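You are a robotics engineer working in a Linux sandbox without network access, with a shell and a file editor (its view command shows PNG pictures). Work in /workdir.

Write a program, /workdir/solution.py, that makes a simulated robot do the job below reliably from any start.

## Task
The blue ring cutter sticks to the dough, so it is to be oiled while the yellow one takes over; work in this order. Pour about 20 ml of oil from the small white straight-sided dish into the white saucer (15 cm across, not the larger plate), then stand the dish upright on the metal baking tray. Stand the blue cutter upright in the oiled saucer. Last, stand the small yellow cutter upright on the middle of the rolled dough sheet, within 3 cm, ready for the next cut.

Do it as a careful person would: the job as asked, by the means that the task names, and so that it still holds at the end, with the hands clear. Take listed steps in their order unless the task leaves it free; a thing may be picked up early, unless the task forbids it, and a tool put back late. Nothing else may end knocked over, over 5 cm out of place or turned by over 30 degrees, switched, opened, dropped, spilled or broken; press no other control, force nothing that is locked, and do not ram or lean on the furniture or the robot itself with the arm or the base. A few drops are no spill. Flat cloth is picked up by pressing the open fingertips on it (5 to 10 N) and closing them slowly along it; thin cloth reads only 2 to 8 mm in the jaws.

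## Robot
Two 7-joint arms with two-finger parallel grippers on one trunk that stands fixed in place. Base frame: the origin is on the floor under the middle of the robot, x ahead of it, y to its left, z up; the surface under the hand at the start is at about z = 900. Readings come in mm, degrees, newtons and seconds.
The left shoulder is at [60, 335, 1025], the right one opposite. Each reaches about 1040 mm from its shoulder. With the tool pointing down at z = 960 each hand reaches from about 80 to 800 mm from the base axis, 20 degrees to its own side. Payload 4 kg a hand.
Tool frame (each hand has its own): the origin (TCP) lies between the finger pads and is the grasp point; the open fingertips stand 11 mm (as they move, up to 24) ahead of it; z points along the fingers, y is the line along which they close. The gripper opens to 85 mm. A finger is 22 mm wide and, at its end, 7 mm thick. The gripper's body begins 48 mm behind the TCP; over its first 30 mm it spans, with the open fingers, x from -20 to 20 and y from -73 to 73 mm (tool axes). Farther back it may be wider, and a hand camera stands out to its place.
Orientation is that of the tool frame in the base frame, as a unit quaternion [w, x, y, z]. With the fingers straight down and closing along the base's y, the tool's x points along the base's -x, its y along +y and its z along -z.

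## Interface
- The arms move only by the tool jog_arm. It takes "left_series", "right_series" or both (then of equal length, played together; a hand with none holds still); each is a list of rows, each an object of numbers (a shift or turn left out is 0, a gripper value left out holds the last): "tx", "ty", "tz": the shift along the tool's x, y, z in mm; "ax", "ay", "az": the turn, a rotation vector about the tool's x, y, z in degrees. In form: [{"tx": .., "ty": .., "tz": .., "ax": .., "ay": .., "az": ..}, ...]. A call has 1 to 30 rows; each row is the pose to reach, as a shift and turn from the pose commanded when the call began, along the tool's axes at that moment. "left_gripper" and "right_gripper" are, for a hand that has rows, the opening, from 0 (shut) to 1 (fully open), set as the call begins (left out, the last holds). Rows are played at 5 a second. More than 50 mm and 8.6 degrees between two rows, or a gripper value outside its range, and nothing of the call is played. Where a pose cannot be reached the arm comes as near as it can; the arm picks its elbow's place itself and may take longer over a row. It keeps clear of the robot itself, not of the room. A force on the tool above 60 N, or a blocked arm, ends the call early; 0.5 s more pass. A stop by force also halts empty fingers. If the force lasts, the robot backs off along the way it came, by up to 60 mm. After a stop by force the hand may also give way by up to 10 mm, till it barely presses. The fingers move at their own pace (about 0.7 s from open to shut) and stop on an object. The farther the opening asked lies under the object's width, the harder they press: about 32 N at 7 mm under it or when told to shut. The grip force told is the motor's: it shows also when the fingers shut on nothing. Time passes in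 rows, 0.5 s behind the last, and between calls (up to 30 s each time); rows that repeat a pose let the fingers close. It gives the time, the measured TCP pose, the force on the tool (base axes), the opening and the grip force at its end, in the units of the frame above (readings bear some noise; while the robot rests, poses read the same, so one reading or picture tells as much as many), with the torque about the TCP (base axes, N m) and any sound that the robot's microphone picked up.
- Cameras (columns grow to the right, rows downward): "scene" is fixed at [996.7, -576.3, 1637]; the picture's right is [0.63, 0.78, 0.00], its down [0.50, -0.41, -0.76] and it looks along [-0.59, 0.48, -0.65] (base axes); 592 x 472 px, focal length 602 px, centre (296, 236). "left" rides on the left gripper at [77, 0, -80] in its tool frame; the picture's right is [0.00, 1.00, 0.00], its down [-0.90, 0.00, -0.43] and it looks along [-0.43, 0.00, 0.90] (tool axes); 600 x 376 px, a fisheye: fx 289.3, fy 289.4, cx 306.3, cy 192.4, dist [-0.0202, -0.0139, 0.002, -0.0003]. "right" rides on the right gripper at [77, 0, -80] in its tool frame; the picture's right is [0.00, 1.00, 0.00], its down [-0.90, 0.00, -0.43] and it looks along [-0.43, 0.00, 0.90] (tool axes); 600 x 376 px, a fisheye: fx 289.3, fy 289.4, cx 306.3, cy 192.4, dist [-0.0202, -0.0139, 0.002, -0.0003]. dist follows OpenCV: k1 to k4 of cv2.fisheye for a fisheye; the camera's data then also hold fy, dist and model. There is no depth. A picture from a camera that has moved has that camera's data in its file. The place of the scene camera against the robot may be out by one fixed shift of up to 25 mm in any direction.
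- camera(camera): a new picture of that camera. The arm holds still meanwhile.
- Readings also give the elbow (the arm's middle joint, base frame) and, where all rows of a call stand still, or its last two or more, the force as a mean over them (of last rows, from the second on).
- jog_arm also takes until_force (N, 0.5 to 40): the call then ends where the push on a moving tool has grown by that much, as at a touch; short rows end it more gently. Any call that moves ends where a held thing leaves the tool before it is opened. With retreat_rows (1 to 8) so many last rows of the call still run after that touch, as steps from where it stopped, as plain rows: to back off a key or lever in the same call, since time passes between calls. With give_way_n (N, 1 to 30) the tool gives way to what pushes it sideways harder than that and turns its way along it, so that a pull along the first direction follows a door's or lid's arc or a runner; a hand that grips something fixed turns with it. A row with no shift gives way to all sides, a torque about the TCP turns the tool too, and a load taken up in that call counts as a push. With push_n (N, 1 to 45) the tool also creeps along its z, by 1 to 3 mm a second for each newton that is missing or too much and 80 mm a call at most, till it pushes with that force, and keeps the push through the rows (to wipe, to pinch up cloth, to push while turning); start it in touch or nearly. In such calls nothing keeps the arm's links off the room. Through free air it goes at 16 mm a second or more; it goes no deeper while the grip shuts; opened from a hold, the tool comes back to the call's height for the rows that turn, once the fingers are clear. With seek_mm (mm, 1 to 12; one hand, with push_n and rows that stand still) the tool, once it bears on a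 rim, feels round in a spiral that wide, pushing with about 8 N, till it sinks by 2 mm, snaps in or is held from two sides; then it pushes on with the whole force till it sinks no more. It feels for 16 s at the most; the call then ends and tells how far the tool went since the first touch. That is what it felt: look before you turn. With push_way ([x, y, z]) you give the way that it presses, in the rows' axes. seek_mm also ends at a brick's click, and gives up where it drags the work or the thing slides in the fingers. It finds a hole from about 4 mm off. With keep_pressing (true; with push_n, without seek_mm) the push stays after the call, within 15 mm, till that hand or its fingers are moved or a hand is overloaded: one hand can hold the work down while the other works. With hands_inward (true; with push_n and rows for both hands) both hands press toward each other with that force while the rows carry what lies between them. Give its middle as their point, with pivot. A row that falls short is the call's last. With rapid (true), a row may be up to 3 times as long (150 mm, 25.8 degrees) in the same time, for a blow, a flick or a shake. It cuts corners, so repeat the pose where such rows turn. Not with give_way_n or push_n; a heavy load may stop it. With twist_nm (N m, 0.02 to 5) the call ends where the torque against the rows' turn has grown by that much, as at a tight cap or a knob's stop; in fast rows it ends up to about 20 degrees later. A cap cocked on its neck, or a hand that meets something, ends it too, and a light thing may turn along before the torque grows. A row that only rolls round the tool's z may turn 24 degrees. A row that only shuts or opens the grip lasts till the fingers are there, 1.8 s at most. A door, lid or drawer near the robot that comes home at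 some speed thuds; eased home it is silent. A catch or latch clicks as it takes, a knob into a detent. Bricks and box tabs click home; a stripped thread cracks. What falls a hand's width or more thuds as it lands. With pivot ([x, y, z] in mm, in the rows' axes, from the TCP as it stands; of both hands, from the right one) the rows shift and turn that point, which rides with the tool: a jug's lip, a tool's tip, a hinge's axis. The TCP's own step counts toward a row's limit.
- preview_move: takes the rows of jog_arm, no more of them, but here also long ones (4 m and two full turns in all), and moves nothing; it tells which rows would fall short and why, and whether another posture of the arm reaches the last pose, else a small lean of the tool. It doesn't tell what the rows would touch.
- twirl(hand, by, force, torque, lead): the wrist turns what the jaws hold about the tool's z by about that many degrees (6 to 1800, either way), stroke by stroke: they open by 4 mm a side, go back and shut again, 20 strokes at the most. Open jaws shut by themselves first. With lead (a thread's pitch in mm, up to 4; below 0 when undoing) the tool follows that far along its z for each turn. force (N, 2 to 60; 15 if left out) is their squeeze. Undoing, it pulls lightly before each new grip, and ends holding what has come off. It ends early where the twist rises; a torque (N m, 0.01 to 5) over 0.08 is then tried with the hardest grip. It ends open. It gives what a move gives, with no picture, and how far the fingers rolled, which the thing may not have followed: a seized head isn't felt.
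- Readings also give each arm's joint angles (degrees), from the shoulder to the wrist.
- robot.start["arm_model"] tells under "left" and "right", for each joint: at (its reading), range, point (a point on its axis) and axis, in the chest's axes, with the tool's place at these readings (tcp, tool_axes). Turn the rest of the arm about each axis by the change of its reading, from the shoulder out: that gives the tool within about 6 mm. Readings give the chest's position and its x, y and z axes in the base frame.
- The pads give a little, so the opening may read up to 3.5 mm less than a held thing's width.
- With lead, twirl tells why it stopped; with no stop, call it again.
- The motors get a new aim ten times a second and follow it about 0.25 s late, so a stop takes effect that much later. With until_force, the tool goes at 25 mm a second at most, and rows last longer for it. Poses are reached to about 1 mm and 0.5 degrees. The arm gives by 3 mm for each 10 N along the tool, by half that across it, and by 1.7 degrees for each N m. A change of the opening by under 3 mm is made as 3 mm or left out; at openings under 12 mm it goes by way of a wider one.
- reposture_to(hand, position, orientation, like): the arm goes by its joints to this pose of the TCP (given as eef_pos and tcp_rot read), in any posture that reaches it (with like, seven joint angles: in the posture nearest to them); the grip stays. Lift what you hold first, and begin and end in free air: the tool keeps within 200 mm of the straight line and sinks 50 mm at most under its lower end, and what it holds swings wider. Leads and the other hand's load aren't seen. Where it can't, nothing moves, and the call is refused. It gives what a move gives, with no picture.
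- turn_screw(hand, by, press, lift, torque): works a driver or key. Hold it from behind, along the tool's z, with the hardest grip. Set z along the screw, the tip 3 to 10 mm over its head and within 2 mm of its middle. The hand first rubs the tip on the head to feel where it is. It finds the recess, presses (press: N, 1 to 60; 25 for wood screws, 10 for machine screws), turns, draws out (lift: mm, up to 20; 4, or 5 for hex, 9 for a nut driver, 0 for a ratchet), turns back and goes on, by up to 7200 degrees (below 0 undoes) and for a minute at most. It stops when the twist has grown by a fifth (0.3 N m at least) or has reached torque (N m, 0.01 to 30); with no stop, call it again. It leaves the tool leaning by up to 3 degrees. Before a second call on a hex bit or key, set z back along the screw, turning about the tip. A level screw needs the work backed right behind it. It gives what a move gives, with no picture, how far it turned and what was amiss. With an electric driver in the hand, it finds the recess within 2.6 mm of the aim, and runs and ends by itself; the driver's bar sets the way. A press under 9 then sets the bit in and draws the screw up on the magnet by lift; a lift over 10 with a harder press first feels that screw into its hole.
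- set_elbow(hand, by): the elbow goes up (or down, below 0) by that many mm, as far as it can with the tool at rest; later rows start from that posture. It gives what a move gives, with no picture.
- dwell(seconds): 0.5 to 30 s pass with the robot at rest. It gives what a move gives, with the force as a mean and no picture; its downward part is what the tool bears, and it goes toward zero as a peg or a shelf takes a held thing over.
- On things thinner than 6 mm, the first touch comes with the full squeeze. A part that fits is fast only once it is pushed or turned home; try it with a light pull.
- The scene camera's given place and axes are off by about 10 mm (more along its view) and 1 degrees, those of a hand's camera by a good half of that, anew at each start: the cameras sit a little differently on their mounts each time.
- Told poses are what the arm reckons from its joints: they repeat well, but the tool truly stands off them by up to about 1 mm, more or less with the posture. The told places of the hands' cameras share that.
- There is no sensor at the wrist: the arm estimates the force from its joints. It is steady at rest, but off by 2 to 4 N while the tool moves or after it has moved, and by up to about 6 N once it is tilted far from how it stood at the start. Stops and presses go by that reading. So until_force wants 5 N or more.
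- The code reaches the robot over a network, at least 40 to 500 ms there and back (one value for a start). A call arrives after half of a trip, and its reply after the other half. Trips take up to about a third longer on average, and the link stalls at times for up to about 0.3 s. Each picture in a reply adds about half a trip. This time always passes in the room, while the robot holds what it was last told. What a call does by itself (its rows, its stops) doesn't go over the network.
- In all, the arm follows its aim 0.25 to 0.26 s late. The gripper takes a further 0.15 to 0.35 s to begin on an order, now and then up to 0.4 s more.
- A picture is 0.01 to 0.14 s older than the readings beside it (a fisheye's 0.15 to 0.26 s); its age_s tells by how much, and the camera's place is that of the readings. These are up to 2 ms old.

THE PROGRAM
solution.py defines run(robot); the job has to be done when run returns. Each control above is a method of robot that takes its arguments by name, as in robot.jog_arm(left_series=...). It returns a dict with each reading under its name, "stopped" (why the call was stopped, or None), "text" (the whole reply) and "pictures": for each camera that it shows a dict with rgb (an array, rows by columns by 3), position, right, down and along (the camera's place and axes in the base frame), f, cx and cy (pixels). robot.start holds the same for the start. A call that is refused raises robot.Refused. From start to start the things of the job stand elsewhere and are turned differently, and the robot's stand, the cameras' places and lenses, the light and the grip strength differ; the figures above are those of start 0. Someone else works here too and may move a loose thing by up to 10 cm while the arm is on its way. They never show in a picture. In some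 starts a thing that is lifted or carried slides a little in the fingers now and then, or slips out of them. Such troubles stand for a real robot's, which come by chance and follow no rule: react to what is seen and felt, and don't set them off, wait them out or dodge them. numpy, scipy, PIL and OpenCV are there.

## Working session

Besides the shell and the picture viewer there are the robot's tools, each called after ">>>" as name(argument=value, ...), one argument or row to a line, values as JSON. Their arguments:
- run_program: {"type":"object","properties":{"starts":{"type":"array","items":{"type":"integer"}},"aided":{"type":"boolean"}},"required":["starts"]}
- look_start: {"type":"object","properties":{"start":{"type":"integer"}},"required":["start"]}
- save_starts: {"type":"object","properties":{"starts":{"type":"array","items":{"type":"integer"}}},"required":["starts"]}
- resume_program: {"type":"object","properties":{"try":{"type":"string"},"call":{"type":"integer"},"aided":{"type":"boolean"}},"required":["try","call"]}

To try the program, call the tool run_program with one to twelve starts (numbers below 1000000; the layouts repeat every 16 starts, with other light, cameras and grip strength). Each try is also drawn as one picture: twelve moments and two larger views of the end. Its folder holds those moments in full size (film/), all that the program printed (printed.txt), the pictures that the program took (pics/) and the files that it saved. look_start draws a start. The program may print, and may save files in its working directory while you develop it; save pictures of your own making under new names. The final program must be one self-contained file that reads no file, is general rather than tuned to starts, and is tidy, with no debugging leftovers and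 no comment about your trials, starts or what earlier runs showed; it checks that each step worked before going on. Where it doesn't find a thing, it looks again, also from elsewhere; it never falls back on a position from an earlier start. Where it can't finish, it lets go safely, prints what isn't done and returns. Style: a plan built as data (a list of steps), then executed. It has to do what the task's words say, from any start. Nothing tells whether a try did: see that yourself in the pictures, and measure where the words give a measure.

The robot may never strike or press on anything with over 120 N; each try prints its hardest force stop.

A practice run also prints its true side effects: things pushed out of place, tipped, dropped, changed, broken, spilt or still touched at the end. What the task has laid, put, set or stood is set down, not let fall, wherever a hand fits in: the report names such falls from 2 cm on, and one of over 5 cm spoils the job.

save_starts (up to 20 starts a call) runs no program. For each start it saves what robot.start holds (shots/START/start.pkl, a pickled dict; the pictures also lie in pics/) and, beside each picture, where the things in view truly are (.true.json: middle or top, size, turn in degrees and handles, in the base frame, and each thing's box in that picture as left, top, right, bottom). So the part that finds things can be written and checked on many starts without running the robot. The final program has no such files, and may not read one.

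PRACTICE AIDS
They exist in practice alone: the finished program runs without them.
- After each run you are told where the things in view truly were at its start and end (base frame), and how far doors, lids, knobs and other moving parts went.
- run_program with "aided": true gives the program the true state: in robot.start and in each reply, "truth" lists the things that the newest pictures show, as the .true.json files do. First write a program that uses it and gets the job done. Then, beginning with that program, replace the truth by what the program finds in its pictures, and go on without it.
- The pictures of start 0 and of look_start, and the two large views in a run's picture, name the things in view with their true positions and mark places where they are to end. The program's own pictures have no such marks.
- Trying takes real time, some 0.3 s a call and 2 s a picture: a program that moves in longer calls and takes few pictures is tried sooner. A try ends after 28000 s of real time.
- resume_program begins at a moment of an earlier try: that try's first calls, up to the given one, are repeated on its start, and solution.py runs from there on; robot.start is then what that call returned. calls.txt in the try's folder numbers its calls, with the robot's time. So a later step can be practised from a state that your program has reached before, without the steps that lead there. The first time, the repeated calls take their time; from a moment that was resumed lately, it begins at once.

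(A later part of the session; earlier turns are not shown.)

```bash
cd /workdir; cat src/c_arm.py
```

```text
# ---------------------------------------------------------------------------------- arms

CLEAR = TABLE + 100.0               # an empty hand at this height passes over everything
POLE = np.array([-50.0, 0.0])       # the post between the shoulders
CAMERA = np.array([77.0, 0.0, 80.0])
SIGHT = turn(y=17.5) @ -UP          # from the camera, past the fingertips
FREE, LOADED, GENTLE = (40, 8), (18, 5), (6, 2)     # paces, in mm and degrees a row


def gripper_bodies(opening):
    """Convex pieces that cover the gripper, in the hand's frame."""
    half, tip = opening / 2, -24 + 13 * (opening / 85) ** 2
    finger = [(9, half - 1, half + 9, tip - 1), (12, half - 1, half + 13, tip + 13),
              (12, half - 1, half + 17, tip + 45)]
    knuckle = [(13, half - 1, half + 29, tip + 44), (13, 0.6 * half, 60 + 0.3 * half, 62)]
    return [[(x, side * y, z) for depth, inner, outer, z in piece
             for x in (-depth, depth) for y in (inner, outer)]
            for piece in (finger, knuckle) for side in (-1, 1)]


def hand_points(*openings):
    """Corners of the gripper at some openings, of its base and of its camera."""
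    base = circles([(40, 85), (50, 150)], 8).reshape(-1, 3)
    camera = [(100, y, z) for y in (-25, 25) for z in (60, 100)]
    return np.vstack([*itertools.chain(*map(gripper_bodies, openings)), base, camera])


class Arm:
    """One arm, with its camera and what it holds."""

    UPPER, FORE, HAND = 421.0, 314.0, 309.5

    def __init__(self, robot, side):
        self.robot, self.side = robot, side
        self.mirror = 1 if side == "right" else -1
        self.shoulder = np.array([60.0, -332.0 * self.mirror, 1025.0])
        self.mount = None           # the camera's error on its mount, once measured
        self.load = None            # the thing held
        self.grip = Pose()          # the hand in the frame of the thing held
        self.read(robot.start)

    def read(self, reply):
        w, x, y, z = reply[f"{self.side}_tcp_rot"]
        self.hand = Pose(reply[f"{self.side}_eef_pos"], Rotation.from_quat([x, y, z, w]).as_matrix() @ FLIP)
        self.opening = reply[f"{self.side}_opening"]
        self.joints = np.array(reply[f"{self.side}_joint angles"], float)

    @property
    def pose(self):
        """The pose of the load, or of the hand when it is empty."""
        return self.hand @ self.grip.inverse()

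    def bearing(self, p):
        return float(np.degrees(np.arctan2(p[1] - self.shoulder[1], p[0] - self.shoulder[0])))

    def posture(self, hand):
        """Rough joint angles that reach a pose with the elbow up, or None."""
        wrist = hand.place(self.HAND * UP)
        span = np.linalg.norm(wrist - self.shoulder)
        bend = (span ** 2 - self.UPPER ** 2 - self.FORE ** 2) / (2 * self.UPPER * self.FORE)
        if abs(bend) >= 1:
            return None
        along = (wrist - self.shoulder) / span
        rise = np.arccos((span ** 2 + self.UPPER ** 2 - self.FORE ** 2) / (2 * span * self.UPPER))
        upper = along * np.cos(rise) + unit(UP - along * along[2]) * np.sin(rise)
        fore = unit(along * span - upper * self.UPPER) @ hand.R
        angles = np.degrees([np.arccos(along[2]) - rise, 0, np.arccos(bend), 0, np.arccos(-fore[2]),
                             self.mirror * np.arctan2(-fore[1], fore[0])])
        return np.r_[self.mirror * self.bearing(wrist), angles]

    def ease(self, hand):
        """By how many degrees the joints stay clear of their ends and the wrist of the robot."""
        q = self.posture(hand)
        if q is None:
            return -90.0
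        wrist = hand.place(self.HAND * UP)
        room = min(apart(wrist, column) for column in (POLE, self.shoulder * [1, -1, 1]))
        return min(q[1] + 20, q[3] - 15, 135 - q[3], q[5] - 10, 117 - q[5], 175 - abs(q[6]),
                   (room - 180) / 3)

    def series(self, poses):
        """The rows that take the load, or the empty hand, through some poses."""
        steps = [self.hand.inverse() @ pose @ self.grip for pose in poses]
        rows = [np.r_[FLIP @ step.p, FLIP @ turn_vector(step.R)].tolist() for step in steps]
        return {f"{self.side}_series": [dict(zip(("tx", "ty", "tz", "ax", "ay", "az"), row)) for row in rows]}

    def reaches(self, poses):
        return "fall short" not in self.robot.preview_move(**self.series(poses))["text"]

    def holds(self):
        return self.load is not None and self.opening > HOLDS[self.load].width / 2

    def follow(self, poses, opening=None, guard=None):
        """Go through some poses. True if the guard, a force, ended the move at a touch."""
        order = self.series([*poses, poses[-1], poses[-1]])
        if opening is not None:
            order[f"{self.side}_gripper"] = opening / 85
        if guard is not None:
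            order["until_force"] = guard
        reply = self.robot.jog_arm(**order)
        self.read(reply)
        stopped = reply["stopped"] or ""
        if self.load and ("left the tool" in stopped or not self.holds()):
            raise Trouble(f"the {self.load.name} slipped in the fingers")
        if guard is not None and "as much as was asked" in stopped:
            return True
        if stopped:
            raise Trouble(f"the {self.side} arm {stopped}")
        distance, angle = self.pose.gap_to(poses[-1])
        if distance > 6 or angle > 3:
            raise OutOfReach(f"the {self.side} arm fell short of a pose")
        return False

    def way(self, start, goal, twist):
        """A straight way between poses, by share, on which the wrist starts at a twist
        against the arm's bearing and never winds up."""
        twists = np.array([twist + wrap(start.yaw - self.bearing(start.p) - twist),
                           wrap(goal.yaw - self.bearing(goal.p))])
        tilts = np.array([turn_vector(turn(z=-pose.yaw) @ pose.R) for pose in (start, goal)])

        def between(share):
            mix = np.array([1 - share, share])
            p = mix @ [start.p, goal.p]
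            return Pose(p, turn(z=self.bearing(p) + mix @ twists) @ turn(*mix @ tilts))

        return between

    def move(self, goal, pace, opening=None, guard=None):
        """Go straight to a pose, starting and ending softly. True if the guard ended it."""
        between = self.way(self.pose, goal, self.mirror * self.joints[6])
        shares = np.linspace(0, 1, 21)
        gaps = np.array([between(a).gap_to(between(b)) for a, b in zip(shares, shares[1:])])
        count = max(1, int(np.ceil((gaps * 20 / pace).max())))
        legs = int(np.ceil(count / 25))
        speeds = np.r_[0.25, 0.75, np.ones(int(np.ceil(count / legs)) - 1), 0.6, 0.2]
        for leg in range(legs):
            poses = [between((leg + share) / legs) for share in np.cumsum(speeds) / speeds.sum()]
            if self.follow(poses, opening, guard):
                return True
        return False

    def set_fingers(self, opening):
        self.follow([self.pose] * 5, opening)

    def let_go(self):
        """Open the fingers and rise clear of what they held."""
        opening = HOLDS[self.load].opening
        self.load, self.grip = None, Pose()
        self.set_fingers(opening)
        self.move(self.hand.at_height(CLEAR + 5), LOADED)

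    def travel(self, goal, opening=85):
        """Take the empty hand to a pose over the things, rising first if it is among them."""
        if self.hand.p[2] < CLEAR - 15:
            self.move(self.hand.at_height(CLEAR), LOADED)
        with contextlib.suppress(OutOfReach):
            self.move(goal, FREE, opening)
            if abs(self.joints[2]) < 80 and abs(self.joints[0] - self.posture(goal)[0]) < 80:
                return
        self.untwist(goal)
        self.move(goal, FREE, opening)

    def untwist(self, goal):
        """Draw the hand in and up, then go by the joints to an elbow-up posture facing a pose."""
        def drawn_in(pose):
            spot = self.shoulder + turn(z=self.bearing(pose.p)) @ [430, 0, 0]
            return aimed([*spot[:2], CLEAR + 130], pose.yaw)

        with contextlib.suppress(OutOfReach):
            self.move(drawn_in(self.hand), FREE)
        if self.hand.p[2] < CLEAR + 40:
            raise Trouble(f"the {self.side} arm has no room to change its posture")
        station = drawn_in(goal)
        x, y, z, w = Rotation.from_matrix(station.R @ FLIP).as_quat().tolist()
        self.read(self.robot.reposture_to(hand=self.side, position=station.p.tolist(),
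                                          orientation=[w, x, y, z], like=self.posture(station).tolist()))

    def park(self):
        spot = np.array([400.0, -600.0 * self.mirror, TABLE + 290])
        if not self.load and np.linalg.norm(self.hand.p - spot) > 10:
            self.travel(aimed(spot, self.bearing(spot) + 90 * self.mirror))

    def look(self):
        """A picture from the hand's camera, without the gripper."""
        view = View(self.robot.camera(camera=self.side)["pictures"][self.side])
        if self.mount is not None:
            view = view.remounted(self.mount)
        return view.hiding(*map(self.hand.place, gripper_bodies(self.opening)))

    def past_load(self, view):
        return view.hiding(self.pose.place(circles(self.load.outline, 24)))

    def viewpoints(self, target, distance):
        """Comfortable poses from which the camera has a place in the middle of its picture."""
        poses = []
        for yaw, lean, roll in itertools.product(range(-140, 141, 20), (-10, 5, 20, 35, 50), (-20, 0, 20)):
            R = aimed(target, self.bearing(target) + yaw, lean, roll).R
            hand = Pose(target - R @ (CAMERA + distance * SIGHT), R)
            if hand.p[2] >= CLEAR - 4 and self.ease(hand) > 12:
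                poses.append(hand)
        return poses

    def face(self, target, distance):
        """Bring the camera over a place, as squarely as is comfortable, and take a picture."""
        def cost(hand):
            slant = np.degrees(np.arccos(-(hand.R @ SIGHT)[2]))
            return slant + 0.08 * self.hand.gap_to(hand)[1] - min(self.ease(hand), 25)

        poses = self.viewpoints(target, distance)
        if not poses:
            raise Trouble(f"the {self.side} camera cannot get a view")
        self.travel(min(poses, key=cost))
        return self.look()
```

```bash
cd /workdir; cat src/d_job.py
```

```text
# ------------------------------------------------------------------------------ planning

@dataclass(frozen=True)
class Hold:
    """How a thing is taken."""
    point: tuple            # the grasp point, in the thing's frame
    roll: float
    leans: tuple
    opening: float          # of the fingers as they come and go
    width: float            # what the fingers read when they hold it

    def grip(self, lean):
        return aimed(self.point, 0, lean, self.roll)


HOLDS = {
    DISH: Hold((0, 42, 43.5), -3.7, (0, 15, 30), 27, 6.5),
    BLUE: Hold((0, 0, 29), 0, (-15, 0, 10, 20, 30, 40), 83, 59),
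    YELLOW: Hold((0, 0, 30), 0, (-15, 0, 10, 20, 30, 40), 70, 45),
}


STEEPEST = 82.0             # the dish is never tilted farther
LOOKOUTS = (430, -80), (670, -100), (450, -430), (430, 270)     # together they show the worktop


def pouring(saucer, yaw, tilt):
    """The dish's pose with its lip over the saucer's middle and its foot clear of the saucer."""
    R = turn(z=yaw) @ turn(x=tilt)
    lowest = CARRY - 14 * min(tilt / 40, 1)
    return Pose([*saucer[:2], lowest + DISH_LIP[2] * np.cos(np.radians(min(tilt, 85)))] - R @ DISH_LIP, R)


def ranked_yaws(arm, grip, poses_at, bonus):
    """(ease, yaw) pairs for a load that is to take some poses at one yaw, the best first."""
    bearing = arm.bearing(poses_at(0)[0].p)
    options = [(min(22, *(arm.ease(pose @ grip) for pose in poses_at(bearing + twist))) - 0.03 * abs(twist),
                bearing + twist) for twist in range(-150, 151, 10)]
    return sorted(options, key=lambda option: (option[0] < 0, -option[0] - bonus(option[1])))


def within_tray(tray, p, margin):
    return bool((np.abs(tray.local(p)[:2]) < TRAY_HALF - margin).all())


def distance_to_line(point, a, b):
    a, b, point = a[:2], b[:2], point[:2]
    share = np.clip((point - a) @ (b - a) / max((b - a) @ (b - a), 1e-9), 0, 1)
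    return apart(point, a + share * (b - a))


def detour(start, end, obstacles):
    """The places to pass, none or one, on a short way round some (middle, radius) obstacles."""
    def cost(vias):
        legs = list(zip([start, *vias], [*vias, end]))
        intrusion = sum(max(0, min(radius, apart(middle, start), apart(middle, end))
                            - min(distance_to_line(middle, a, b) for a, b in legs))
                        for middle, radius in obstacles)
        return sum(apart(a, b) for a, b in legs) + 30 * len(vias) + 12 * intrusion

    aside = unit(np.cross(UP, end - start))
    vias = [start + share * (end - start) + offset * aside
            for share in (0.1, 0.3, 0.5, 0.7, 0.9) for offset in range(-150, 151, 25)]
    return min([[]] + [[via] for via in vias if via[0] > min(start[0], end[0]) - 10], key=cost)


# ----------------------------------------------------------------------------------- job

class Job:
    """What is known of the room, and the actions and checks that the plan is made of."""

    def __init__(self, robot):
        self.robot = robot
        self.arms = [Arm(robot, "left"), Arm(robot, "right")]
        self.where = {}                 # the last known pose of each thing
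        self.scene_mount = None         # the scene camera's error, once measured
        self.taken_from = None          # where the thing in hand stood
        self.oil_at_first = None
        self.oil_poured = 0.0

    # finding things

    def level_under(self, p):
        """The height at which a thing at this place would stand."""
        if SAUCER in self.where and apart(p, self.where[SAUCER].p) < 45:
            return TABLE + SAUCER_FLOOR
        if TRAY in self.where and within_tray(self.where[TRAY], p, 30):
            return TABLE + TRAY.top
        if DOUGH in self.where and apart(p, self.where[DOUGH].p) < 120:
            return TABLE + DOUGH.top
        return TABLE

    def looks(self, thing, p):
        """The ways in which a thing may show at a place."""
        on_tray = self.level_under(p) == TABLE + TRAY.top
        return [DISH_ON_METAL, DISH] if thing is DISH and on_tray else [thing]

    def find(self, view, thing, near, reach, spread=(12, 12, 4, 2, 2)):
        if thing is TRAY:
            return find_tray(view, near, reach)
        if thing is DOUGH:
            return find_dough(view, near, reach)
        level = TABLE if thing is SAUCER else self.level_under(near)
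        fits = (find_round(view, look, near, reach, level, spread) for look in self.looks(thing, near))
        return next(filter(None, fits), None)

    def scene(self):
        return View(self.robot.camera(camera="scene")["pictures"]["scene"])

    def survey(self, view=None):
        """Take from the scene camera the places of things that are new or have clearly moved."""
        view = view or self.scene()
        rough = self.scene_mount is None
        view = view if rough else view.remounted(self.scene_mount)
        for thing in (SAUCER, TRAY, DOUGH, DISH, BLUE, YELLOW):
            known = self.where.get(thing)
            if any(arm.load is thing for arm in self.arms) or (thing is DOUGH and known):
                continue
            near, reach = WORKSPACE if known is None else (known.p, 170)
            found = self.find(view, thing, near, reach, (30, 30, 30 if rough else 6, 0, 0))
            if found and (known is None or apart(found.pose.p, known.p) > 30):
                self.where[thing] = found.pose

    def sight(self, view, thing, reach=130):
        """Look for a thing where it was last. Gives how far off it is, or None if it is not seen."""
        known = self.where[thing].p
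        found = self.find(view, thing, known, reach)
        if found is None:
            return None
        self.where[thing] = found.pose
        return apart(found.pose.p, known)

    def nearest_arm(self, p):
        return min(self.arms, key=lambda arm: apart(arm.shoulder, p))

    def engage(self, arm):
        """Get the other arm out of the way."""
        for other in self.arms:
            if other is not arm:
                other.park()

    def search(self, thing):
        """Find a thing that is not where it was: by the scene camera, then from above."""
        last = self.where.pop(thing, None)
        for arm in self.arms:
            arm.park()
        self.survey()
        spots = [known.p for known in (self.where.get(thing), last) if known]
        spots += [np.array([x, y, TABLE]) for x, y in LOOKOUTS]
        for spot in spots:
            arm = self.nearest_arm(spot)
            self.engage(arm)
            found = self.find(arm.face(spot, 300), thing, spot, 300, (15, 15, 7, 2, 2))
            if found:
                self.where[thing] = found.pose
                return
        self.where.pop(thing, None)
        raise Trouble(f"the {thing.name} is nowhere to be seen")

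    def known(self, thing):
        if thing not in self.where:
            self.search(thing)
        return self.where[thing]

    def inspect(self, thing, arm=None):
        """Measure a thing's pose with a hand camera from right above it. Gives the picture."""
        for _ in range(3):
            arm = arm or self.nearest_arm(self.known(thing).p)
            self.ready(arm)
            view = arm.face(self.known(thing).p + 15 * UP, 200 if isinstance(thing, Round) else 300)
            moved = self.sight(view, thing)
            if moved is None:
                self.search(thing)
            elif moved < 40:
                return view
        raise Trouble(f"the {thing.name} cannot be seen clearly")

    def ready(self, arm):
        """Make an arm the working one, measuring its camera's mount the first time."""
        self.engage(arm)
        for _ in range(3):
            if arm.mount is not None:
                return
            self.calibrate(arm)
        if arm.mount is None:
            raise Trouble(f"the {arm.side} camera's pictures of the saucer do not agree")

    def calibrate(self, arm):
        """Fit the hand camera's mount to the saucer's rim as seen from several sides."""
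        spot = self.known(SAUCER).p
        self.engage(arm)
        found = self.find(arm.face(spot, 260), SAUCER, spot, 160, (20, 20, 8, 0, 0))
        if found is None or abs(found.pose.p[2] - TABLE) > 25:
            return self.search(SAUCER)
        guess = found.pose.at_height(TABLE)
        target = guess.p + SAUCER.height * UP
        options = arm.viewpoints(target, 185) + arm.viewpoints(target, 215)
        chosen = [arm.hand]
        for _ in range(3):
            chosen.append(max(options, key=lambda a: min(a.gap_to(b)[1] for b in chosen) - 0.4 * a.tilt
                              + min(arm.ease(a), 25)))
        views = []
        for hand in sorted(chosen, key=lambda a: wrap(a.yaw - arm.bearing(a.p)) * -arm.mirror * np.sign(arm.joints[6])):
            arm.travel(hand)
            views.append(arm.look())
        joint = fit(views, SAUCER, guess, (15, 15, 0, 0, 0), (14, 7, 4, 2, 2), (5, 5, 7, 0.6, 0.6, 0.6))
        self.where[SAUCER] = joint.pose
        if joint.support > 0.75:
            arm.mount = joint.mount

    def align_scene_camera(self):
        """Shift the scene camera so that it sees the saucer where a hand camera did."""
        for arm in self.arms:
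            arm.park()
        view = self.scene()
        saucer = self.where[SAUCER].p
        found = self.find(view, SAUCER, saucer, 130, (30, 30, 30, 0, 0))
        if found:
            self.scene_mount = np.r_[(saucer - found.pose.p) @ view.pose.R, 0, 0, 0]
            self.where = {SAUCER: self.where[SAUCER]}
        self.survey(view)

    # choosing arm and grip

    def neighbours(self, *but):
        return [(thing, pose.p) for thing, pose in self.where.items()
                if isinstance(thing, Round) and thing not in but]

    def crowding(self, thing, hand):
        """How far the open fingers at a pose come too near to other things."""
        half = HOLDS[thing].opening / 2 + 6
        tips = hand.place([(0, side * half, -15) for side in (-1, 1)])
        return sum(max(0, other.radius + 32 - apart(tip, p))
                   for other, p in self.neighbours(thing) if apart(hand.p, p) > other.radius
                   for tip in tips if tip[2] < p[2] + other.height + 8)

    def standing_yaw(self, arm, thing, grip, p):
        """The best yaw for taking or leaving a thing at a place, with the arm's ease."""
        def poses_at(yaw):
            return [aimed(p, yaw), aimed(p + 65 * UP, yaw)]

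        def bonus(yaw):
            return -0.5 * self.crowding(thing, aimed(p, yaw) @ grip) - 0.02 * abs(wrap(yaw - arm.pose.yaw))

        return ranked_yaws(arm, grip, poses_at, bonus)[0]

    def pouring_way(self, yaw):
        return [pouring(self.known(SAUCER).p, yaw, tilt) for tilt in (0, 30, 55, STEEPEST)]

    def pouring_yaws(self, arm, grip):
        return ranked_yaws(arm, grip, self.pouring_way, lambda yaw: -0.02 * abs(wrap(yaw - arm.pose.yaw)))

    def berth(self, arm, thing, grip, base):
        """The best pose in which to leave a thing on its base, with its merit."""
        middle = self.known(base)
        spots = [middle.p]
        if base is TRAY:
            spots = [middle.place([x, y, 0]) for x in range(-90, 91, 45) for y in (-35, 0, 35)]
        options = []
        for spot in spots:
            p = np.array([*spot[:2], self.level_under(spot)])
            merit, yaw = self.standing_yaw(arm, thing, grip, p)
            options.append((merit - 0.04 * apart(spot, middle.p), aimed(p, yaw)))
        return max(options, key=lambda option: option[0])

    def choose(self, thing, base, pour):
        """The arm, grip and yaw with which a thing is best taken for all that is to follow."""
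        p = self.known(thing).p
        options = []
        for arm, lean in itertools.product(self.arms, HOLDS[thing].leans):
            grip = HOLDS[thing].grip(lean)
            taking, yaw = self.standing_yaw(arm, thing, grip, p)
            leaving = self.berth(arm, thing, grip, base)[0]
            needed = min(taking, self.pouring_yaws(arm, grip)[0][0] if pour else leaving)
            liking = (min(needed, max(leaving, 0)) + 3 * (arm.mount is not None)
                      - (0.5 if thing is DISH else 0.12) * abs(lean)
                      - 0.02 * max(0, arm.mirror * p[1] - 150))
            options.append(((needed > 0, needed > -5, liking), arm, grip, yaw))
        (_, feasible, _), arm, grip, yaw = max(options, key=lambda option: option[0])
        if not feasible:
            raise Trouble(f"no arm can take the {thing.name} where it has to go")
        return arm, grip, yaw

    # handling things

    def holder(self, thing):
        return next((arm for arm in self.arms if arm.load is thing), None)

    def take(self, thing, base, pour=False):
        """Pick a thing up, unless it is in hand, and give the arm that holds it."""
        if self.holder(thing):
            return self.holder(thing)
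        hold = HOLDS[thing]
        self.survey()
        for _ in range(5):
            arm, grip, yaw = self.choose(thing, base, pour)
            self.ready(arm)
            arm.travel((aimed(self.known(thing).p, yaw) @ grip).at_height(CLEAR + 5), hold.opening)
            moved = self.sight(arm.look(), thing)
            if moved is None:
                self.search(thing)
            elif moved < 25:
                break
        else:
            raise Trouble(f"the {thing.name} cannot be seen clearly")

        seen = self.where[thing].p
        level = self.level_under(seen)
        stand = aimed([*seen[:2], level if abs(seen[2] - level) < 5 else seen[2]], yaw)
        arm.move((stand @ grip).at_height(arm.hand.p[2]), LOADED)
        if arm.move(stand @ grip, GENTLE, guard=9):
            raise Trouble(f"the fingers met something on their way to the {thing.name}")
        if self.sight(arm.look(), thing, 20) is None or apart(self.where[thing].p, stand.p) > 6:
            raise Trouble(f"the {thing.name} is not between the fingers")
        arm.set_fingers(0)
        if abs(arm.opening - hold.width) > 5:
            arm.set_fingers(hold.opening)
            raise Trouble(f"the fingers did not close on the {thing.name}")
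        arm.load, arm.grip, self.taken_from = thing, stand.inverse() @ arm.hand, stand
        self.check_grip(arm)
        arm.move(stand.at_height(CARRY), GENTLE)
        self.check_grip(arm)
        return arm

    def check_grip(self, arm):
        """Measure how the load sits in the fingers. Gives the picture."""
        view = arm.look()
        found = fit_held(view, self.looks(arm.load, arm.pose.p), arm.hand, arm.grip)
        if found.support > 0.5:
            distance, angle = arm.pose.gap_to(found.pose)
            if distance > 2.5 or angle > 3 or arm.load is DISH:
                arm.grip = found.pose.inverse() @ arm.hand
        self.where[arm.load] = arm.pose
        return view

    def carry(self, arm, goal):
        """Carry the load to a pose, low over the table and round the other things."""
        start = arm.pose.at_height(goal.p[2])
        obstacles = [(p, other.radius + arm.load.radius + 20) for other, p in self.neighbours(arm.load)]
        for via in detour(start.p, goal.p, obstacles):
            turned = np.mean([wrap(pose.yaw - arm.bearing(pose.p)) for pose in (start, goal)])
            passing = aimed(via, arm.bearing(via) + turned)
            if arm.ease(passing @ arm.grip) > 5:
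                arm.move(passing, LOADED)
        arm.move(goal, LOADED)

    def bring_over(self, arm, base, aim):
        """Carry the load to the pose that aim gives, again if its base is then seen elsewhere."""
        for _ in range(4):
            merit, goal = aim()
            if merit < -5:
                raise Trouble(f"the {base.name} is out of the {arm.side} arm's reach")
            self.carry(arm, goal.at_height(CARRY))
            view = arm.past_load(self.check_grip(arm))
            if base is DOUGH:
                return goal
            moved = self.sight(view, base)
            if moved is None:
                self.survey()
            elif moved < 3 or base is TRAY and within_tray(self.where[TRAY], goal.p, 80):
                return goal
        raise Trouble(f"the {base.name} cannot be seen under the {arm.load.name}")

    def set_down(self, arm, stand):
        """Lower the load till it stands and let go. On dough it is not pressed at all."""
        level = stand.p[2]
        lowest = 2 if level == TABLE + DOUGH.top else -4
        for height, pace, guard in ((14, GENTLE, 9), (5, (2.5, 2), 6), (lowest, (1, 1), 5)):
            touched = arm.move(stand.at_height(level + height), pace, guard=guard)
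            self.check_grip(arm)
            if touched:
                break
        if arm.pose.p[2] > level + 12:
            raise Trouble(f"the {arm.load.name} did not come down on its base")
        self.where[arm.load] = stand
        arm.let_go()

    def put_back(self, arm):
        """Stand the load where it was taken."""
        if arm.load is DISH and arm.pose.tilt > 15:
            self.tilt_dish(arm, arm.pose.yaw, 0, 3)
        arm.move(aimed(arm.pose.p, arm.pose.yaw).at_height(CARRY), GENTLE)
        self.carry(arm, self.taken_from.at_height(CARRY))
        self.set_down(arm, self.taken_from)

    def recover(self):
        """After trouble: empty the hands and get them clear."""
        for arm in self.arms:
            if arm.load:
                arm.read(self.robot.dwell(seconds=0.5))
                if arm.holds():
                    self.put_back(arm)
                else:
                    self.where[arm.load] = Pose([*arm.pose.p[:2], self.level_under(arm.pose.p)])
                    arm.let_go()
            if arm.hand.p[2] < CLEAR - 5:
                arm.move(arm.hand.at_height(CLEAR + 5), LOADED)

    def withdraw(self):
        """Stand anything still held on what lies under it, and move both hands away."""
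        for arm in self.arms:
            if arm.holds():
                self.set_down(arm, aimed([*arm.pose.p[:2], self.level_under(arm.pose.p)], arm.pose.yaw))
            arm.park()

    # pouring

    def tilt_dish(self, arm, yaw, tilt, rate, wait=0.0):
        """Turn the dish about its lip at so many degrees a row, then wait."""
        start = arm.pose.tilt
        tilts = np.linspace(start, tilt, int(abs(tilt - start) / rate) + 2)[1:]
        poses = [pouring(self.where[SAUCER].p, yaw, a) for a in tilts]
        for k in range(0, len(poses), 28):
            arm.follow(poses[k:k + 28])
        if wait:
            self.robot.dwell(seconds=wait)

    def oil_in_dish(self, arm, yaw):
        """Gauge the oil at several tilts short of pouring."""
        readings = []
        for tilt in range(22, 58, 7):
            if readings and oil_kept(tilt) < 1.2 * np.median(readings):
                break
            self.tilt_dish(arm, yaw, tilt, 2.5, 1.0)
            readings += filter(None, [gauge_oil(self.check_grip(arm), arm.pose)])
        if not readings:
            raise Trouble("the oil in the dish cannot be seen")
        return float(np.median(readings))

    def oil_in_saucer(self, arm):
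        """Gauge the pool once it has come to rest. None if it does not show."""
        last = None
        for _ in range(4):
            pool = gauge_pool(arm.past_load(self.check_grip(arm)), self.where[SAUCER].p)
            if pool and last and abs(pool - last) < 0.8:
                return pool
            last = pool
            self.robot.dwell(seconds=1.5)
        return None

    # the plan's actions and their checks

    def look_round(self):
        for arm in self.arms:
            arm.park()
        self.survey()
        self.ready(self.choose(DISH, TRAY, pour=True)[0])
        self.align_scene_camera()

    def pour(self, amount):
        """Pour in helpings, each sized by what the pool in the saucer still lacks."""
        arm = self.take(DISH, TRAY, pour=True)

        def aim():
            for ease, yaw in self.pouring_yaws(arm, arm.grip)[:8]:
                if arm.reaches(self.pouring_way(yaw)):
                    return ease, pouring(self.where[SAUCER].p, yaw, 0)
            raise Trouble(f"the {arm.side} arm cannot tilt the dish over the saucer")

        yaw = self.bring_over(arm, SAUCER, aim).yaw
        in_dish = self.oil_in_dish(arm, yaw)
        if self.oil_at_first is None:
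            self.oil_at_first = in_dish
        else:
            self.oil_poured = self.oil_in_saucer(arm) or max(self.oil_at_first - in_dish, 0)
        for _ in range(4):
            lacking = amount - self.oil_poured
            if lacking < 1 or in_dish <= oil_kept(STEEPEST):
                break
            rest = max(in_dish - min(lacking, 0.75 * amount), oil_kept(STEEPEST))
            tilt = brentq(lambda a: oil_kept(a) - rest, 1, 90)
            onset = brentq(lambda a: oil_kept(a) - in_dish, 1, 90)
            moved = self.sight(arm.past_load(self.check_grip(arm)), SAUCER)
            if moved is None or moved > 12:
                raise Trouble("the saucer is no longer under the dish")
            self.tilt_dish(arm, yaw, onset - 4, 2.5)
            self.tilt_dish(arm, yaw, tilt, 0.8, 3.0)
            self.tilt_dish(arm, yaw, min(tilt - 12, 46), 2.5, 1.5)
            self.oil_poured = self.oil_in_saucer(arm) or self.oil_poured + in_dish - rest
            in_dish = rest
        self.tilt_dish(arm, yaw, 0, 3)

    def poured(self, amount):
        print(f"the saucer holds {self.oil_poured:.1f} ml of oil")
        return self.oil_poured > 0.85 * amount

    def stand(self, thing, base):
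        if base is DOUGH and not self.holder(thing):
            self.inspect(DOUGH)
        arm = self.take(thing, base)
        self.set_down(arm, self.bring_over(arm, base, lambda: self.berth(arm, thing, arm.grip, base)))

    def is_placed(self, thing, base):
        """Whether a thing was last seen upright in its place."""
        pose, below = self.known(thing), self.known(base)
        if base is TRAY:
            return pose.tilt < 6 and within_tray(below, pose.p, thing.radius + 15)
        return pose.tilt < 6 and apart(pose.p, below.p) < (15 if base is DOUGH else 8)

    def stands(self, thing, base):
        arm = min(self.arms, key=lambda arm: apart(arm.hand.p, self.where[thing].p))
        if self.sight(self.inspect(base, arm), thing, 60) is None:
            self.inspect(thing, arm)
        pose = self.where[thing]
        print(f"the {thing.name} stands {apart(pose.p, self.where[base].p):.0f} mm from the"
              f" {base.name}'s middle, tilted by {pose.tilt:.0f} degrees")
        return self.is_placed(thing, base)

    def look_over(self, *placings):
        """With the hands away, see that nothing has been moved since; put it right if it has."""
        self.withdraw()
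        self.survey()
        for thing, base in placings:
            if not self.is_placed(thing, base) and not self.stands(thing, base):
                self.stand(thing, base)
                if not self.stands(thing, base):
                    raise Trouble(f"the {thing.name} is not in its place")


@dataclass(frozen=True)
class Step:
    text: str
    action: callable
    check: callable = None
    arguments: tuple = ()


PLAN = [
    Step("find the things", Job.look_round),
    Step("pour 20 ml of oil into the saucer", Job.pour, Job.poured, (20.0,)),
    Step("stand the dish on the baking tray", Job.stand, Job.stands, (DISH, TRAY)),
    Step("stand the blue cutter in the saucer", Job.stand, Job.stands, (BLUE, SAUCER)),
    Step("stand the yellow cutter on the middle of the dough", Job.stand, Job.stands, (YELLOW, DOUGH)),
    Step("see that all stands in its place", Job.look_over,
         arguments=((DISH, TRAY), (BLUE, SAUCER), (YELLOW, DOUGH))),
]
ATTEMPTS = 5


def attempt(robot, action, *arguments):
    """Run an action; on trouble say what it was and give None."""
    try:
        result = action(*arguments)
        return True if result is None else result
    except (Trouble, robot.Refused) as trouble:
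        print(trouble)
        return None


def perform(job, step):
    """Do a step till its check passes. False if it never does."""
    for _ in range(ATTEMPTS):
        if attempt(job.robot, step.action, job, *step.arguments) and (
                step.check is None or attempt(job.robot, step.check, job, *step.arguments)):
            return True
        attempt(job.robot, job.recover)
    return False


def run(robot):
    job = Job(robot)
    remaining = list(PLAN)
    while remaining and perform(job, remaining[0]):
        remaining.pop(0)
    attempt(robot, job.withdraw)
    for step in remaining:
        print("not done:", step.text)
```

```bash
cd /workdir; cat dev/debug.py; echo ------; cat dev/lib.py; echo ------; cat dev/exp_spill.py; echo -----; cat dev/t_held.py; echo ----; cat dev/t_find.py; echo ---; cat dev/t_scene.py; echo; cat dev/sub.py; ls; ls runs | tail -30
```

```text
# ---- development wrapper (not part of the final program)
import pickle, time, functools, traceback
LOG=[]; NAMES={SAUCER:'saucer',DISH:'oil dish',BLUE:'round dough cutter',YELLOW:'small dough cutter',TRAY:'baking tray',DOUGH:'dough sheet'}
TR={}; DBG=open('debug.txt','w'); CLK=[0]; NPIC=[0]
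def dbg(*a): print('%6.1f p%d'%(CLK[0],NPIC[0]),*a,file=DBG,flush=True)
class Abort(BaseException): pass
LIMIT=[520,3]; NTROUBLE=[0]
class Proxy:
    def __init__(s,r): s._r=r; s.start=r.start; s.Refused=r.Refused; s.note('start',{},r.start)
    def note(s,n,k,rep):
        for x in rep.get('truth',[]) or []:
            if x['name'] in NAMES.values(): TR[x['name']]=x
        CLK[0]=rep.get('clock',CLK[0])
        if n=='camera':
            NPIC[0]+=1; a=[a for a in JOB[0].arms if a.side==k['camera']]
            a=a[0] if a else None
            LOG.append(dict(n=NPIC[0],cam=k['camera'],pic=rep['pictures'][k['camera']],truth=dict(TR),clock=CLK[0],scene_mount=JOB[0].scene_mount,where={t.name:(p.p,p.R) for t,p in JOB[0].where.items()},
                arm=a and dict(hand=(a.hand.p,a.hand.R),grip=(a.grip.p,a.grip.R),load=a.load and a.load.name,opening=a.opening,mount=a.mount),stack=[f.name for f in traceback.extract_stack()][-9:-3]))
        if rep.get('stopped'): dbg('   stop:',rep['stopped'][:110],[np.round(rep[h+'_ft_force'],1).tolist() for h in('left','right') if h+'_series' in k])
        if 'thud' in rep.get('text','') or 'sound' in rep.get('text',''): dbg('   SOUND',[l for l in rep['text'].split('\n') if 'thud' in l or 'sound' in l])
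    def __getattr__(s,n):
        def f(**k):
            if CLK[0]>LIMIT[0] or NTROUBLE[0]>LIMIT[1]: raise Abort()
            rep=getattr(s._r,n)(**k); s.note(n,k,rep); return rep
        return f
def terr(thing,pose):
    t=TR.get(NAMES[thing])
    if not t: return ''
    if isinstance(thing,Flat): return 'err %s'%np.round(pose.p[:2]-t['centre'][:2],1)
    return 'err %s tilt %.1f/%s'%(np.round(pose.place([0,0,thing.height/2+.3])-t['centre'],1),pose.tilt,t.get('tilt'))
def hook(o,n,after):
    g=o[n] if isinstance(o,dict) else getattr(o,n)
    @functools.wraps(g)
    def f(*a,**k):
        r=g(*a,**k); after(r,*a,**k); return r
    o.__setitem__(n,f) if isinstance(o,dict) else setattr(o,n,f)
hook(Job,'find',lambda r,s,v,t,*a,**k: dbg('find',t.name,'scene' if v.fisheye is None else 'hand','NONE' if r is None else '%s sup %.2f seen %.2f %s'%(np.round(r.pose.p),r.support,r.seen,terr(t,r.pose))) if v.fisheye is not None or r is None or VERB else 0)
VERB=False
def _fit(r,views,t,g,sp,*a,**k):
    c=traceback.extract_stack()[-3].name
    if c=='calibrate': dbg('calib sup %.2f'%r.support,np.round(r.mount,2),terr(t,r.pose))
hook(globals(),'fit',_fit)
def _held(r,v,t,hand,grip):
    t=t[-1]; g=hand@grip.inverse(); dbg('inhand',t.name,'sup %.2f seen %.2f'%(r.support,r.seen),'d',np.round(g.local(r.pose.p),1),np.round(turn_vector(g.R.T@r.pose.R)[:2],1),terr(t,r.pose))
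hook(globals(),'fit_held',_held)
hook(globals(),'gauge_oil',lambda r,v,d: dbg('   gauge tilt %.1f'%d.tilt,r and round(r,1),'kept %.1f'%oil_kept(d.tilt)))
hook(globals(),'gauge_pool',lambda r,v,d: dbg('   pool',r and round(r,1),r and 'r %.2f'%np.interp(r,*POOL_VOLUME[::-1])))
hook(Job,'tilt_dish',lambda r,s,a,y,t,rate,*w: rate<1 and dbg('   poured at %.1f'%a.pose.tilt))
hook(Arm,'reaches',lambda r,a,p: r or dbg('   preview short'))
hook(Job,'choose',lambda r,s,t,*a,**k: dbg('choose',t.name,r[0].side,'lean %.0f'%-turn_vector(r[1].R)[1],'yaw-b %.0f'%wrap(r[2]-r[0].bearing(s.where[t].p))))
hook(Arm,'set_fingers',lambda r,a,o: dbg('fingers',o,'->',a.opening,'z %.1f'%a.hand.p[2],'q',np.round(a.joints)))
hook(Arm,'untwist',lambda r,a,g: dbg('UNTWIST',a.side,np.round(a.joints)))
hook(Job,'carry',lambda r,s,a,g: dbg('carried to',np.round(g.p),'yaw-b %.0f'%wrap(g.yaw-a.bearing(g.p)),'ease %.0f'%a.ease(a.hand),'q',np.round(a.joints)))
hook(Job,'search',lambda r,s,t: dbg('SEARCHED',t.name))
JOB=[None]; hook(Job,'__init__',lambda r,s,*a: JOB.__setitem__(0,s))
_print=print
def print(*a,**k):
    _print(*a,**k)
    if 'file' not in k: dbg('PRINT',*a); NTROUBLE[0]+=isinstance(a[0],Exception)
_run=run
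def run(robot):
    t0=time.time()
    try: _run(Proxy(robot))
    except Abort: _print('ABORTED (practice limit)')
    finally:
        dbg('real %.0f s'%(time.time()-t0))
        for e in LOG: e['pic']={**e['pic'],'rgb':cv2.imencode('.png',np.asarray(e['pic']['rgb']))[1]}
        pickle.dump(LOG,open('log.pkl','wb'))
------
import pickle,sys,glob,os
sys.path.insert(0,'/workdir/dev')
from tile import tile
exec(''.join(open(f'/workdir/src/{n}.py').read() for n in ('a_base','b_vision','c_arm','d_job')))
NAMES={SAUCER:'saucer',DISH:'oil dish',BLUE:'round dough cutter',YELLOW:'small dough cutter',TRAY:'baking tray',DOUGH:'dough sheet'}
BY={t.name:t for t in NAMES}
def log(run):
    L=pickle.load(open(f'/workdir/runs/{run}/log.pkl','rb'))
    for e in L: e['pic']['rgb']=cv2.imdecode(e['pic']['rgb'],1)
    return {e['n']:e for e in L}
def view(e,mount=None,hide=True):
    v=View(e['pic']); a=e['arm']
    if a is None: return v if e.get('scene_mount') is None else v.remounted(e['scene_mount'])
    m=a['mount'] if mount is None else mount
    if m is not None: v=v.remounted(m)
    return v.hiding(*map(Pose(*a['hand']).place,gripper_bodies(a['opening']))) if hide else v
def held(e): return Pose(*e['arm']['hand'])@Pose(*e['arm']['grip']).inverse()
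def tpose(e,t):
    x=e['truth'][NAMES[t]]
    return Pose([*x['centre'][:2],x['foot_top_z'][0]]) if isinstance(t,Round) else aimed([*x['centre'][:2],TABLE],x.get('yaw',0))
def draw(e,v=None):
    im=e['pic']['rgb'][...,::-1].copy(); v=v or view(e); m=~np.isfinite(v.rgb[...,0])
    cv2.drawContours(im,cv2.findContours(m.astype(np.uint8),cv2.RETR_LIST,cv2.CHAIN_APPROX_NONE)[0],-1,(255,0,255),1); return im
def dots(im,v,pts,c=(0,255,0)):
    for q in v.project(np.reshape(pts,(-1,3))): cv2.circle(im,tuple(np.clip(q,-9999,9999).round().astype(int).tolist()),0,c,-1)
    return im
if __name__=='__main__':
    run,cols,sc=sys.argv[1],int(sys.argv[2]),float(sys.argv[3]); L=log(run); ns=[]
    for a in sys.argv[4:]: ns+=list(range(int(a.split('-')[0]),int(a.split('-')[-1])+1))
    tile([draw(L[n]) for n in ns],cols,'/tmp/t.png',sc,[f"{n} {' '.join(L[n]['stack'][-4:])}" for n in ns])
------

# ---- experiment: repeat earlier tilts over the bare counter
EXP={(457,-142):((400,-480),(59.4,60.9)),(431,-249):((450,-440),(58.3,60.0)),(527,-96):((480,-280),(59.3,63.1)),(330,-272):((400,-460),(62.2,))}
def x_spill(job,spot,tilts):
    arm=job.take(DISH,TRAY,pour=True)
    real=job.where[SAUCER]; job.where[Round('s','white',((75,19),),1)]=real
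    job.where[SAUCER]=Pose([*spot,TABLE])
    yaw=[y for e,y in job.pouring_yaws(arm,arm.grip)[:8] if arm.reaches(job.pouring_way(y))][0]
    job.carry(arm,pouring(job.where[SAUCER].p,yaw,0).at_height(CARRY)); job.check_grip(arm)
    for t in (22,29,36,43): job.tilt_dish(arm,yaw,t,2.5,1.0); gauge_oil(job.check_grip(arm),arm.pose)
    onset=48
    for t in tilts:
        job.tilt_dish(arm,yaw,onset-4,2.5); job.tilt_dish(arm,yaw,t,0.8,3.0); job.tilt_dish(arm,yaw,46,2.5,1.5); job.check_grip(arm); job.robot.dwell(seconds=1.5); job.check_grip(arm); onset=t
    job.tilt_dish(arm,yaw,0,3); job.put_back(arm); job.where[SAUCER]=real
_run2=run
def run(robot):
    s=[x for x in robot.start['truth'] if x['name']=='saucer'][0]['centre']
    for k,v in EXP.items():
        if apart(k,s)<3:
            global ATTEMPTS; ATTEMPTS=1
            PLAN[:]=[PLAN[0],Step('spill',x_spill,None,v)]
    _run2(robot)
-----
import sys,time; sys.path.insert(0,'/workdir/dev')
from lib import *
rng=np.random.default_rng(0); res={}; job=Job.__new__(Job)
for run in sys.argv[1:]:
    for n,e in log(run).items():
        if 'check_grip' not in e['stack'] or not e['arm']['load']: continue
        t=BY[e['arm']['load']]; v=view(e); hand=Pose(*e['arm']['hand']); grip=Pose(*e['arm']['grip']); x=e['truth'][NAMES[t]]
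        job.where={BY[k]:Pose(*p) for k,p in e['where'].items() if k in BY}
        ref=None
        for k in range(2):
            a=rng.uniform(0,6.3); g=grip if k==0 else (hand.inverse()@ref).inverse()@Pose(rng.uniform(4,13 if t is not DISH else 8)*np.array([np.cos(a),0,np.sin(a)]),turn(y=rng.uniform(-12,12)))
            f=fit_held(v,job.looks(t,held(e).p),hand,g); ref=ref or f.pose
            err=np.linalg.norm(f.pose.place([0,0,t.height/2+.3])-x['centre']); te=abs(f.pose.tilt-x['tilt'])
            res.setdefault((t.name,k),[]).append((err,te,f.pose.gap_to(ref)[1]))
            if err>5 or te>4 or f.pose.gap_to(ref)[1]>4: print(run,n,t.name,k,'err %.1f tilt %.1f/%d sup %.2f gap %s'%(err,f.pose.tilt,x['tilt'],f.support,np.round(f.pose.gap_to(ref),1)),flush=True)
for k,a in sorted(res.items()): print(k,len(a),'median',np.round(np.median(a,0),1),'p95',np.round(np.percentile(a,95,axis=0),1))
----
# regression: every round thing that lies in a hand picture, searched from a guess 20 mm off
import sys; sys.path.insert(0,'/workdir/dev')
from lib import *
class R: start=None
job=Job.__new__(Job); res={}
for run in sys.argv[1:]:
    L=log(run)
    for n,e in L.items():
        if not e['arm'] or e['arm']['mount'] is None: continue
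        st=e['stack']
        if 'check_grip' in st: continue
        job.where={t:tpose(e,t) for t in (SAUCER,TRAY,DOUGH) if NAMES[t] in e['truth']}
        v=view(e)
        for t in (SAUCER,DISH,BLUE,YELLOW):
            if NAMES[t] not in e['truth']: continue
            p=tpose(e,t)
            rim=v.sample(v.rgb,p.place(circles([(t.radius,t.height)],36)))
            if np.isfinite(rim[...,0]).mean()<0.7 or apart(v.pose.p,p.p)>200: continue
            f=job.find(v,t,p.p+[14,14,0],130)
            err=None if f is None else apart(f.pose.p,p.p)
            res.setdefault(t.name,[]).append(99 if err is None else err)
            if err is None or err>6 or f.pose.tilt>4.5: print(run,n,t.name,st[-3:],'NONE' if f is None else (np.round(f.pose.p-p.p,1),round(f.support,2),round(f.pose.tilt,1)))
for k,a in res.items(): print(k,len(a),'missed',sum(x==99 for x in a),'median',np.round(np.median(a),1),'p90',np.round(np.percentile(a,90),1))
---
import sys,pickle,json,time
exec(open('/workdir/src/a_base.py').read()+open('/workdir/src/b_vision.py').read())
import glob,os
NAMES={SAUCER:'saucer',DISH:'oil dish',BLUE:'round dough cutter',YELLOW:'small dough cutter',TRAY:'baking tray',DOUGH:'dough sheet'}
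for s in (list(map(int,sys.argv[1:])) or sorted(map(int,os.listdir('/workdir/shots')))):
    st=pickle.load(open(f'/workdir/shots/{s}/start.pkl','rb')); T={}
    for x in json.load(open(f'/workdir/shots/{s}/pics/000_scene.true.json'))['things']: T.setdefault(x['name'],x)
    v=View(st['pictures']['scene']); o=[]; t0=time.time()
    for th in (SAUCER,DISH,BLUE,YELLOW):
        f=find_round(v,th,*WORKSPACE,TABLE+4,(30,30,30,0,0))
        o.append('%s %s'%(th.name[:4],'NONE' if f is None else '%.2f %s'%(f.support,np.round(f.pose.p-[*T[NAMES[th]]['centre'][:2],T[NAMES[th]]['foot_top_z'][0]]).astype(int))))
    f=find_tray(v,*WORKSPACE); sc,p=(f.support,f.pose) if f else (0,Pose()); o.append('tray %.2f %s %d'%(sc,np.round(p.p-T['baking tray']['centre'])[:2].astype(int),wrap(2*(p.yaw-T['baking tray']['yaw']))/2))
    d=find_dough(v,*WORKSPACE); o.append('dough NONE' if d is None else 'dough %.2f %s'%(d.support,np.round(d.pose.p-T['dough sheet']['centre'])[:2].astype(int)))
    print(s,' | '.join(o),'%.1fs'%(time.time()-t0))

def sub(p,*pairs):
    p='/workdir/'+p; s=open(p).read()
    for a,b in pairs:
        if isinstance(a,tuple):
            i=s.index(a[0]); j=s.index(a[1],i) if a[1] else len(s); s=s[:i]+b+s[j:]
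        else:
            assert s.count(a)==1,(a,s.count(a)); s=s.replace(a,b)
    open(p,'w').write(s)
__pycache__
dev
final.py
mk.sh
mont.py
pics
runs
shots
solution.py
src
src_016
start0
summ.py
013_start0
013_start7
014_start1
014_start10
014_start7
014_start8
015_start0
015_start1
015_start10
015_start11
015_start2
015_start3
015_start4
015_start5
015_start6
015_start7
015_start8
015_start9
016_start12
016_start13
016_start14
016_start15
016_start17
016_start21
016_start22
016_start23
016_start24
016_start25
016_start26
016_start34
```

```bash
cd /workdir; diff src_016/c_arm.py src/c_arm.py; grep -n CARRY src_016/*.py; cat runs/016_start21/printed.txt; ls runs/016_start21 | head -30; sed -n 95,135p runs/016_start21/calls.txt | cut -c1-200
```

```text
6d5
< CARRY = TABLE + 40.0                # height of a carried thing's foot
23a23,29
> def hand_points(*openings):
>     """Corners of the gripper at some openings, of its base and of its camera."""
>     base = circles([(40, 85), (50, 150)], 8).reshape(-1, 3)
>     camera = [(100, y, z) for y in (-25, 25) for z in (60, 100)]
>     return np.vstack([*itertools.chain(*map(gripper_bodies, openings)), base, camera])
> 
> 
110,116c116,121
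<     def move(self, goal, pace, opening=None, guard=None):
<         """Go straight to a pose, starting and ending softly and never winding the wrist up."""
<         start = self.pose
<         wound = self.bearing(start.p) + self.mirror * self.joints[6]
<         yaws = np.array([wound + wrap(start.yaw - wound) - self.bearing(start.p),
<                          wrap(goal.yaw - self.bearing(goal.p))])
<         tilts = [turn_vector(turn(z=-pose.yaw) @ pose.R) for pose in (start, goal)]
---
>     def way(self, start, goal, twist):
>         """A straight way between poses, by share, on which the wrist starts at a twist
>         against the arm's bearing and never winds up."""
>         twists = np.array([twist + wrap(start.yaw - self.bearing(start.p) - twist),
>                            wrap(goal.yaw - self.bearing(goal.p))])
>         tilts = np.array([turn_vector(turn(z=-pose.yaw) @ pose.R) for pose in (start, goal)])
119,121c124,126
<             p = start.p + share * (goal.p - start.p)
<             yaw = self.bearing(p) + yaws[0] + share * (yaws[1] - yaws[0])
<             return Pose(p, turn(z=yaw) @ turn(*(tilts[0] + share * (tilts[1] - tilts[0]))))
---
>             mix = np.array([1 - share, share])
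>             p = mix @ [start.p, goal.p]
>             return Pose(p, turn(z=self.bearing(p) + mix @ twists) @ turn(*mix @ tilts))
122a128,132
>         return between
> 
>     def move(self, goal, pace, opening=None, guard=None):
>         """Go straight to a pose, starting and ending softly. True if the guard ended it."""
>         between = self.way(self.pose, goal, self.mirror * self.joints[6])
src_016/c_arm.py:6:CARRY = TABLE + 40.0                # height of a carried thing's foot
src_016/d_job.py:32:    lowest = CARRY - 14 * min(tilt / 40, 1)
src_016/d_job.py:323:        arm.move(stand.at_height(CARRY), GENTLE)
src_016/d_job.py:355:            self.carry(arm, goal.at_height(CARRY))
src_016/d_job.py:384:        arm.move(aimed(arm.pose.p, arm.pose.yaw).at_height(CARRY), GENTLE)
src_016/d_job.py:385:        self.carry(arm, self.taken_from.at_height(CARRY))
the saucer holds 20.0 ml of oil
the oil dish stands 44 mm from the baking tray's middle, tilted by 1 degrees
the blue cutter stands 2 mm from the saucer's middle, tilted by 1 degrees
the yellow cutter slipped in the fingers
the yellow cutter cannot be seen clearly
the yellow cutter cannot be seen clearly
ABORTED (practice limit)
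calls.txt
debug.txt
film
film.png
log.pkl
pics
printed.txt
solution.py
95 245.8 s jog_arm
96 246.2 s camera
97 250.1 s jog_arm
98 250.4 s camera
99 251.0 s camera
100 255.8 s jog_arm
101 256.2 s camera
102 258.7 s jog_arm
103 263.4 s jog_arm
104 263.8 s camera
105 266.9 s jog_arm
106 267.2 s camera
107 270.8 s jog_arm
108 271.2 s camera
109 274.0 s jog_arm
110 275.3 s dwell
111 278.4 s jog_arm
112 280.6 s jog_arm
113 283.9 s jog_arm
114 284.2 s camera
115 284.7 s camera
116 289.1 s jog_arm
117 289.4 s camera
118 293.9 s jog_arm
119 294.3 s camera
120 299.3 s jog_arm
121 299.9 s camera
122 302.3 s jog_arm
123 302.7 s camera
124 305.8 s jog_arm
125 306.1 s camera
126 310.3 s jog_arm
127 310.6 s camera
128 315.5 s jog_arm
129 315.8 s camera
130 318.9 s jog_arm
131 319.3 s camera
132 323.5 s jog_arm
133 323.8 s camera
134 328.8 s jog_arm
135 329.1 s camera
```

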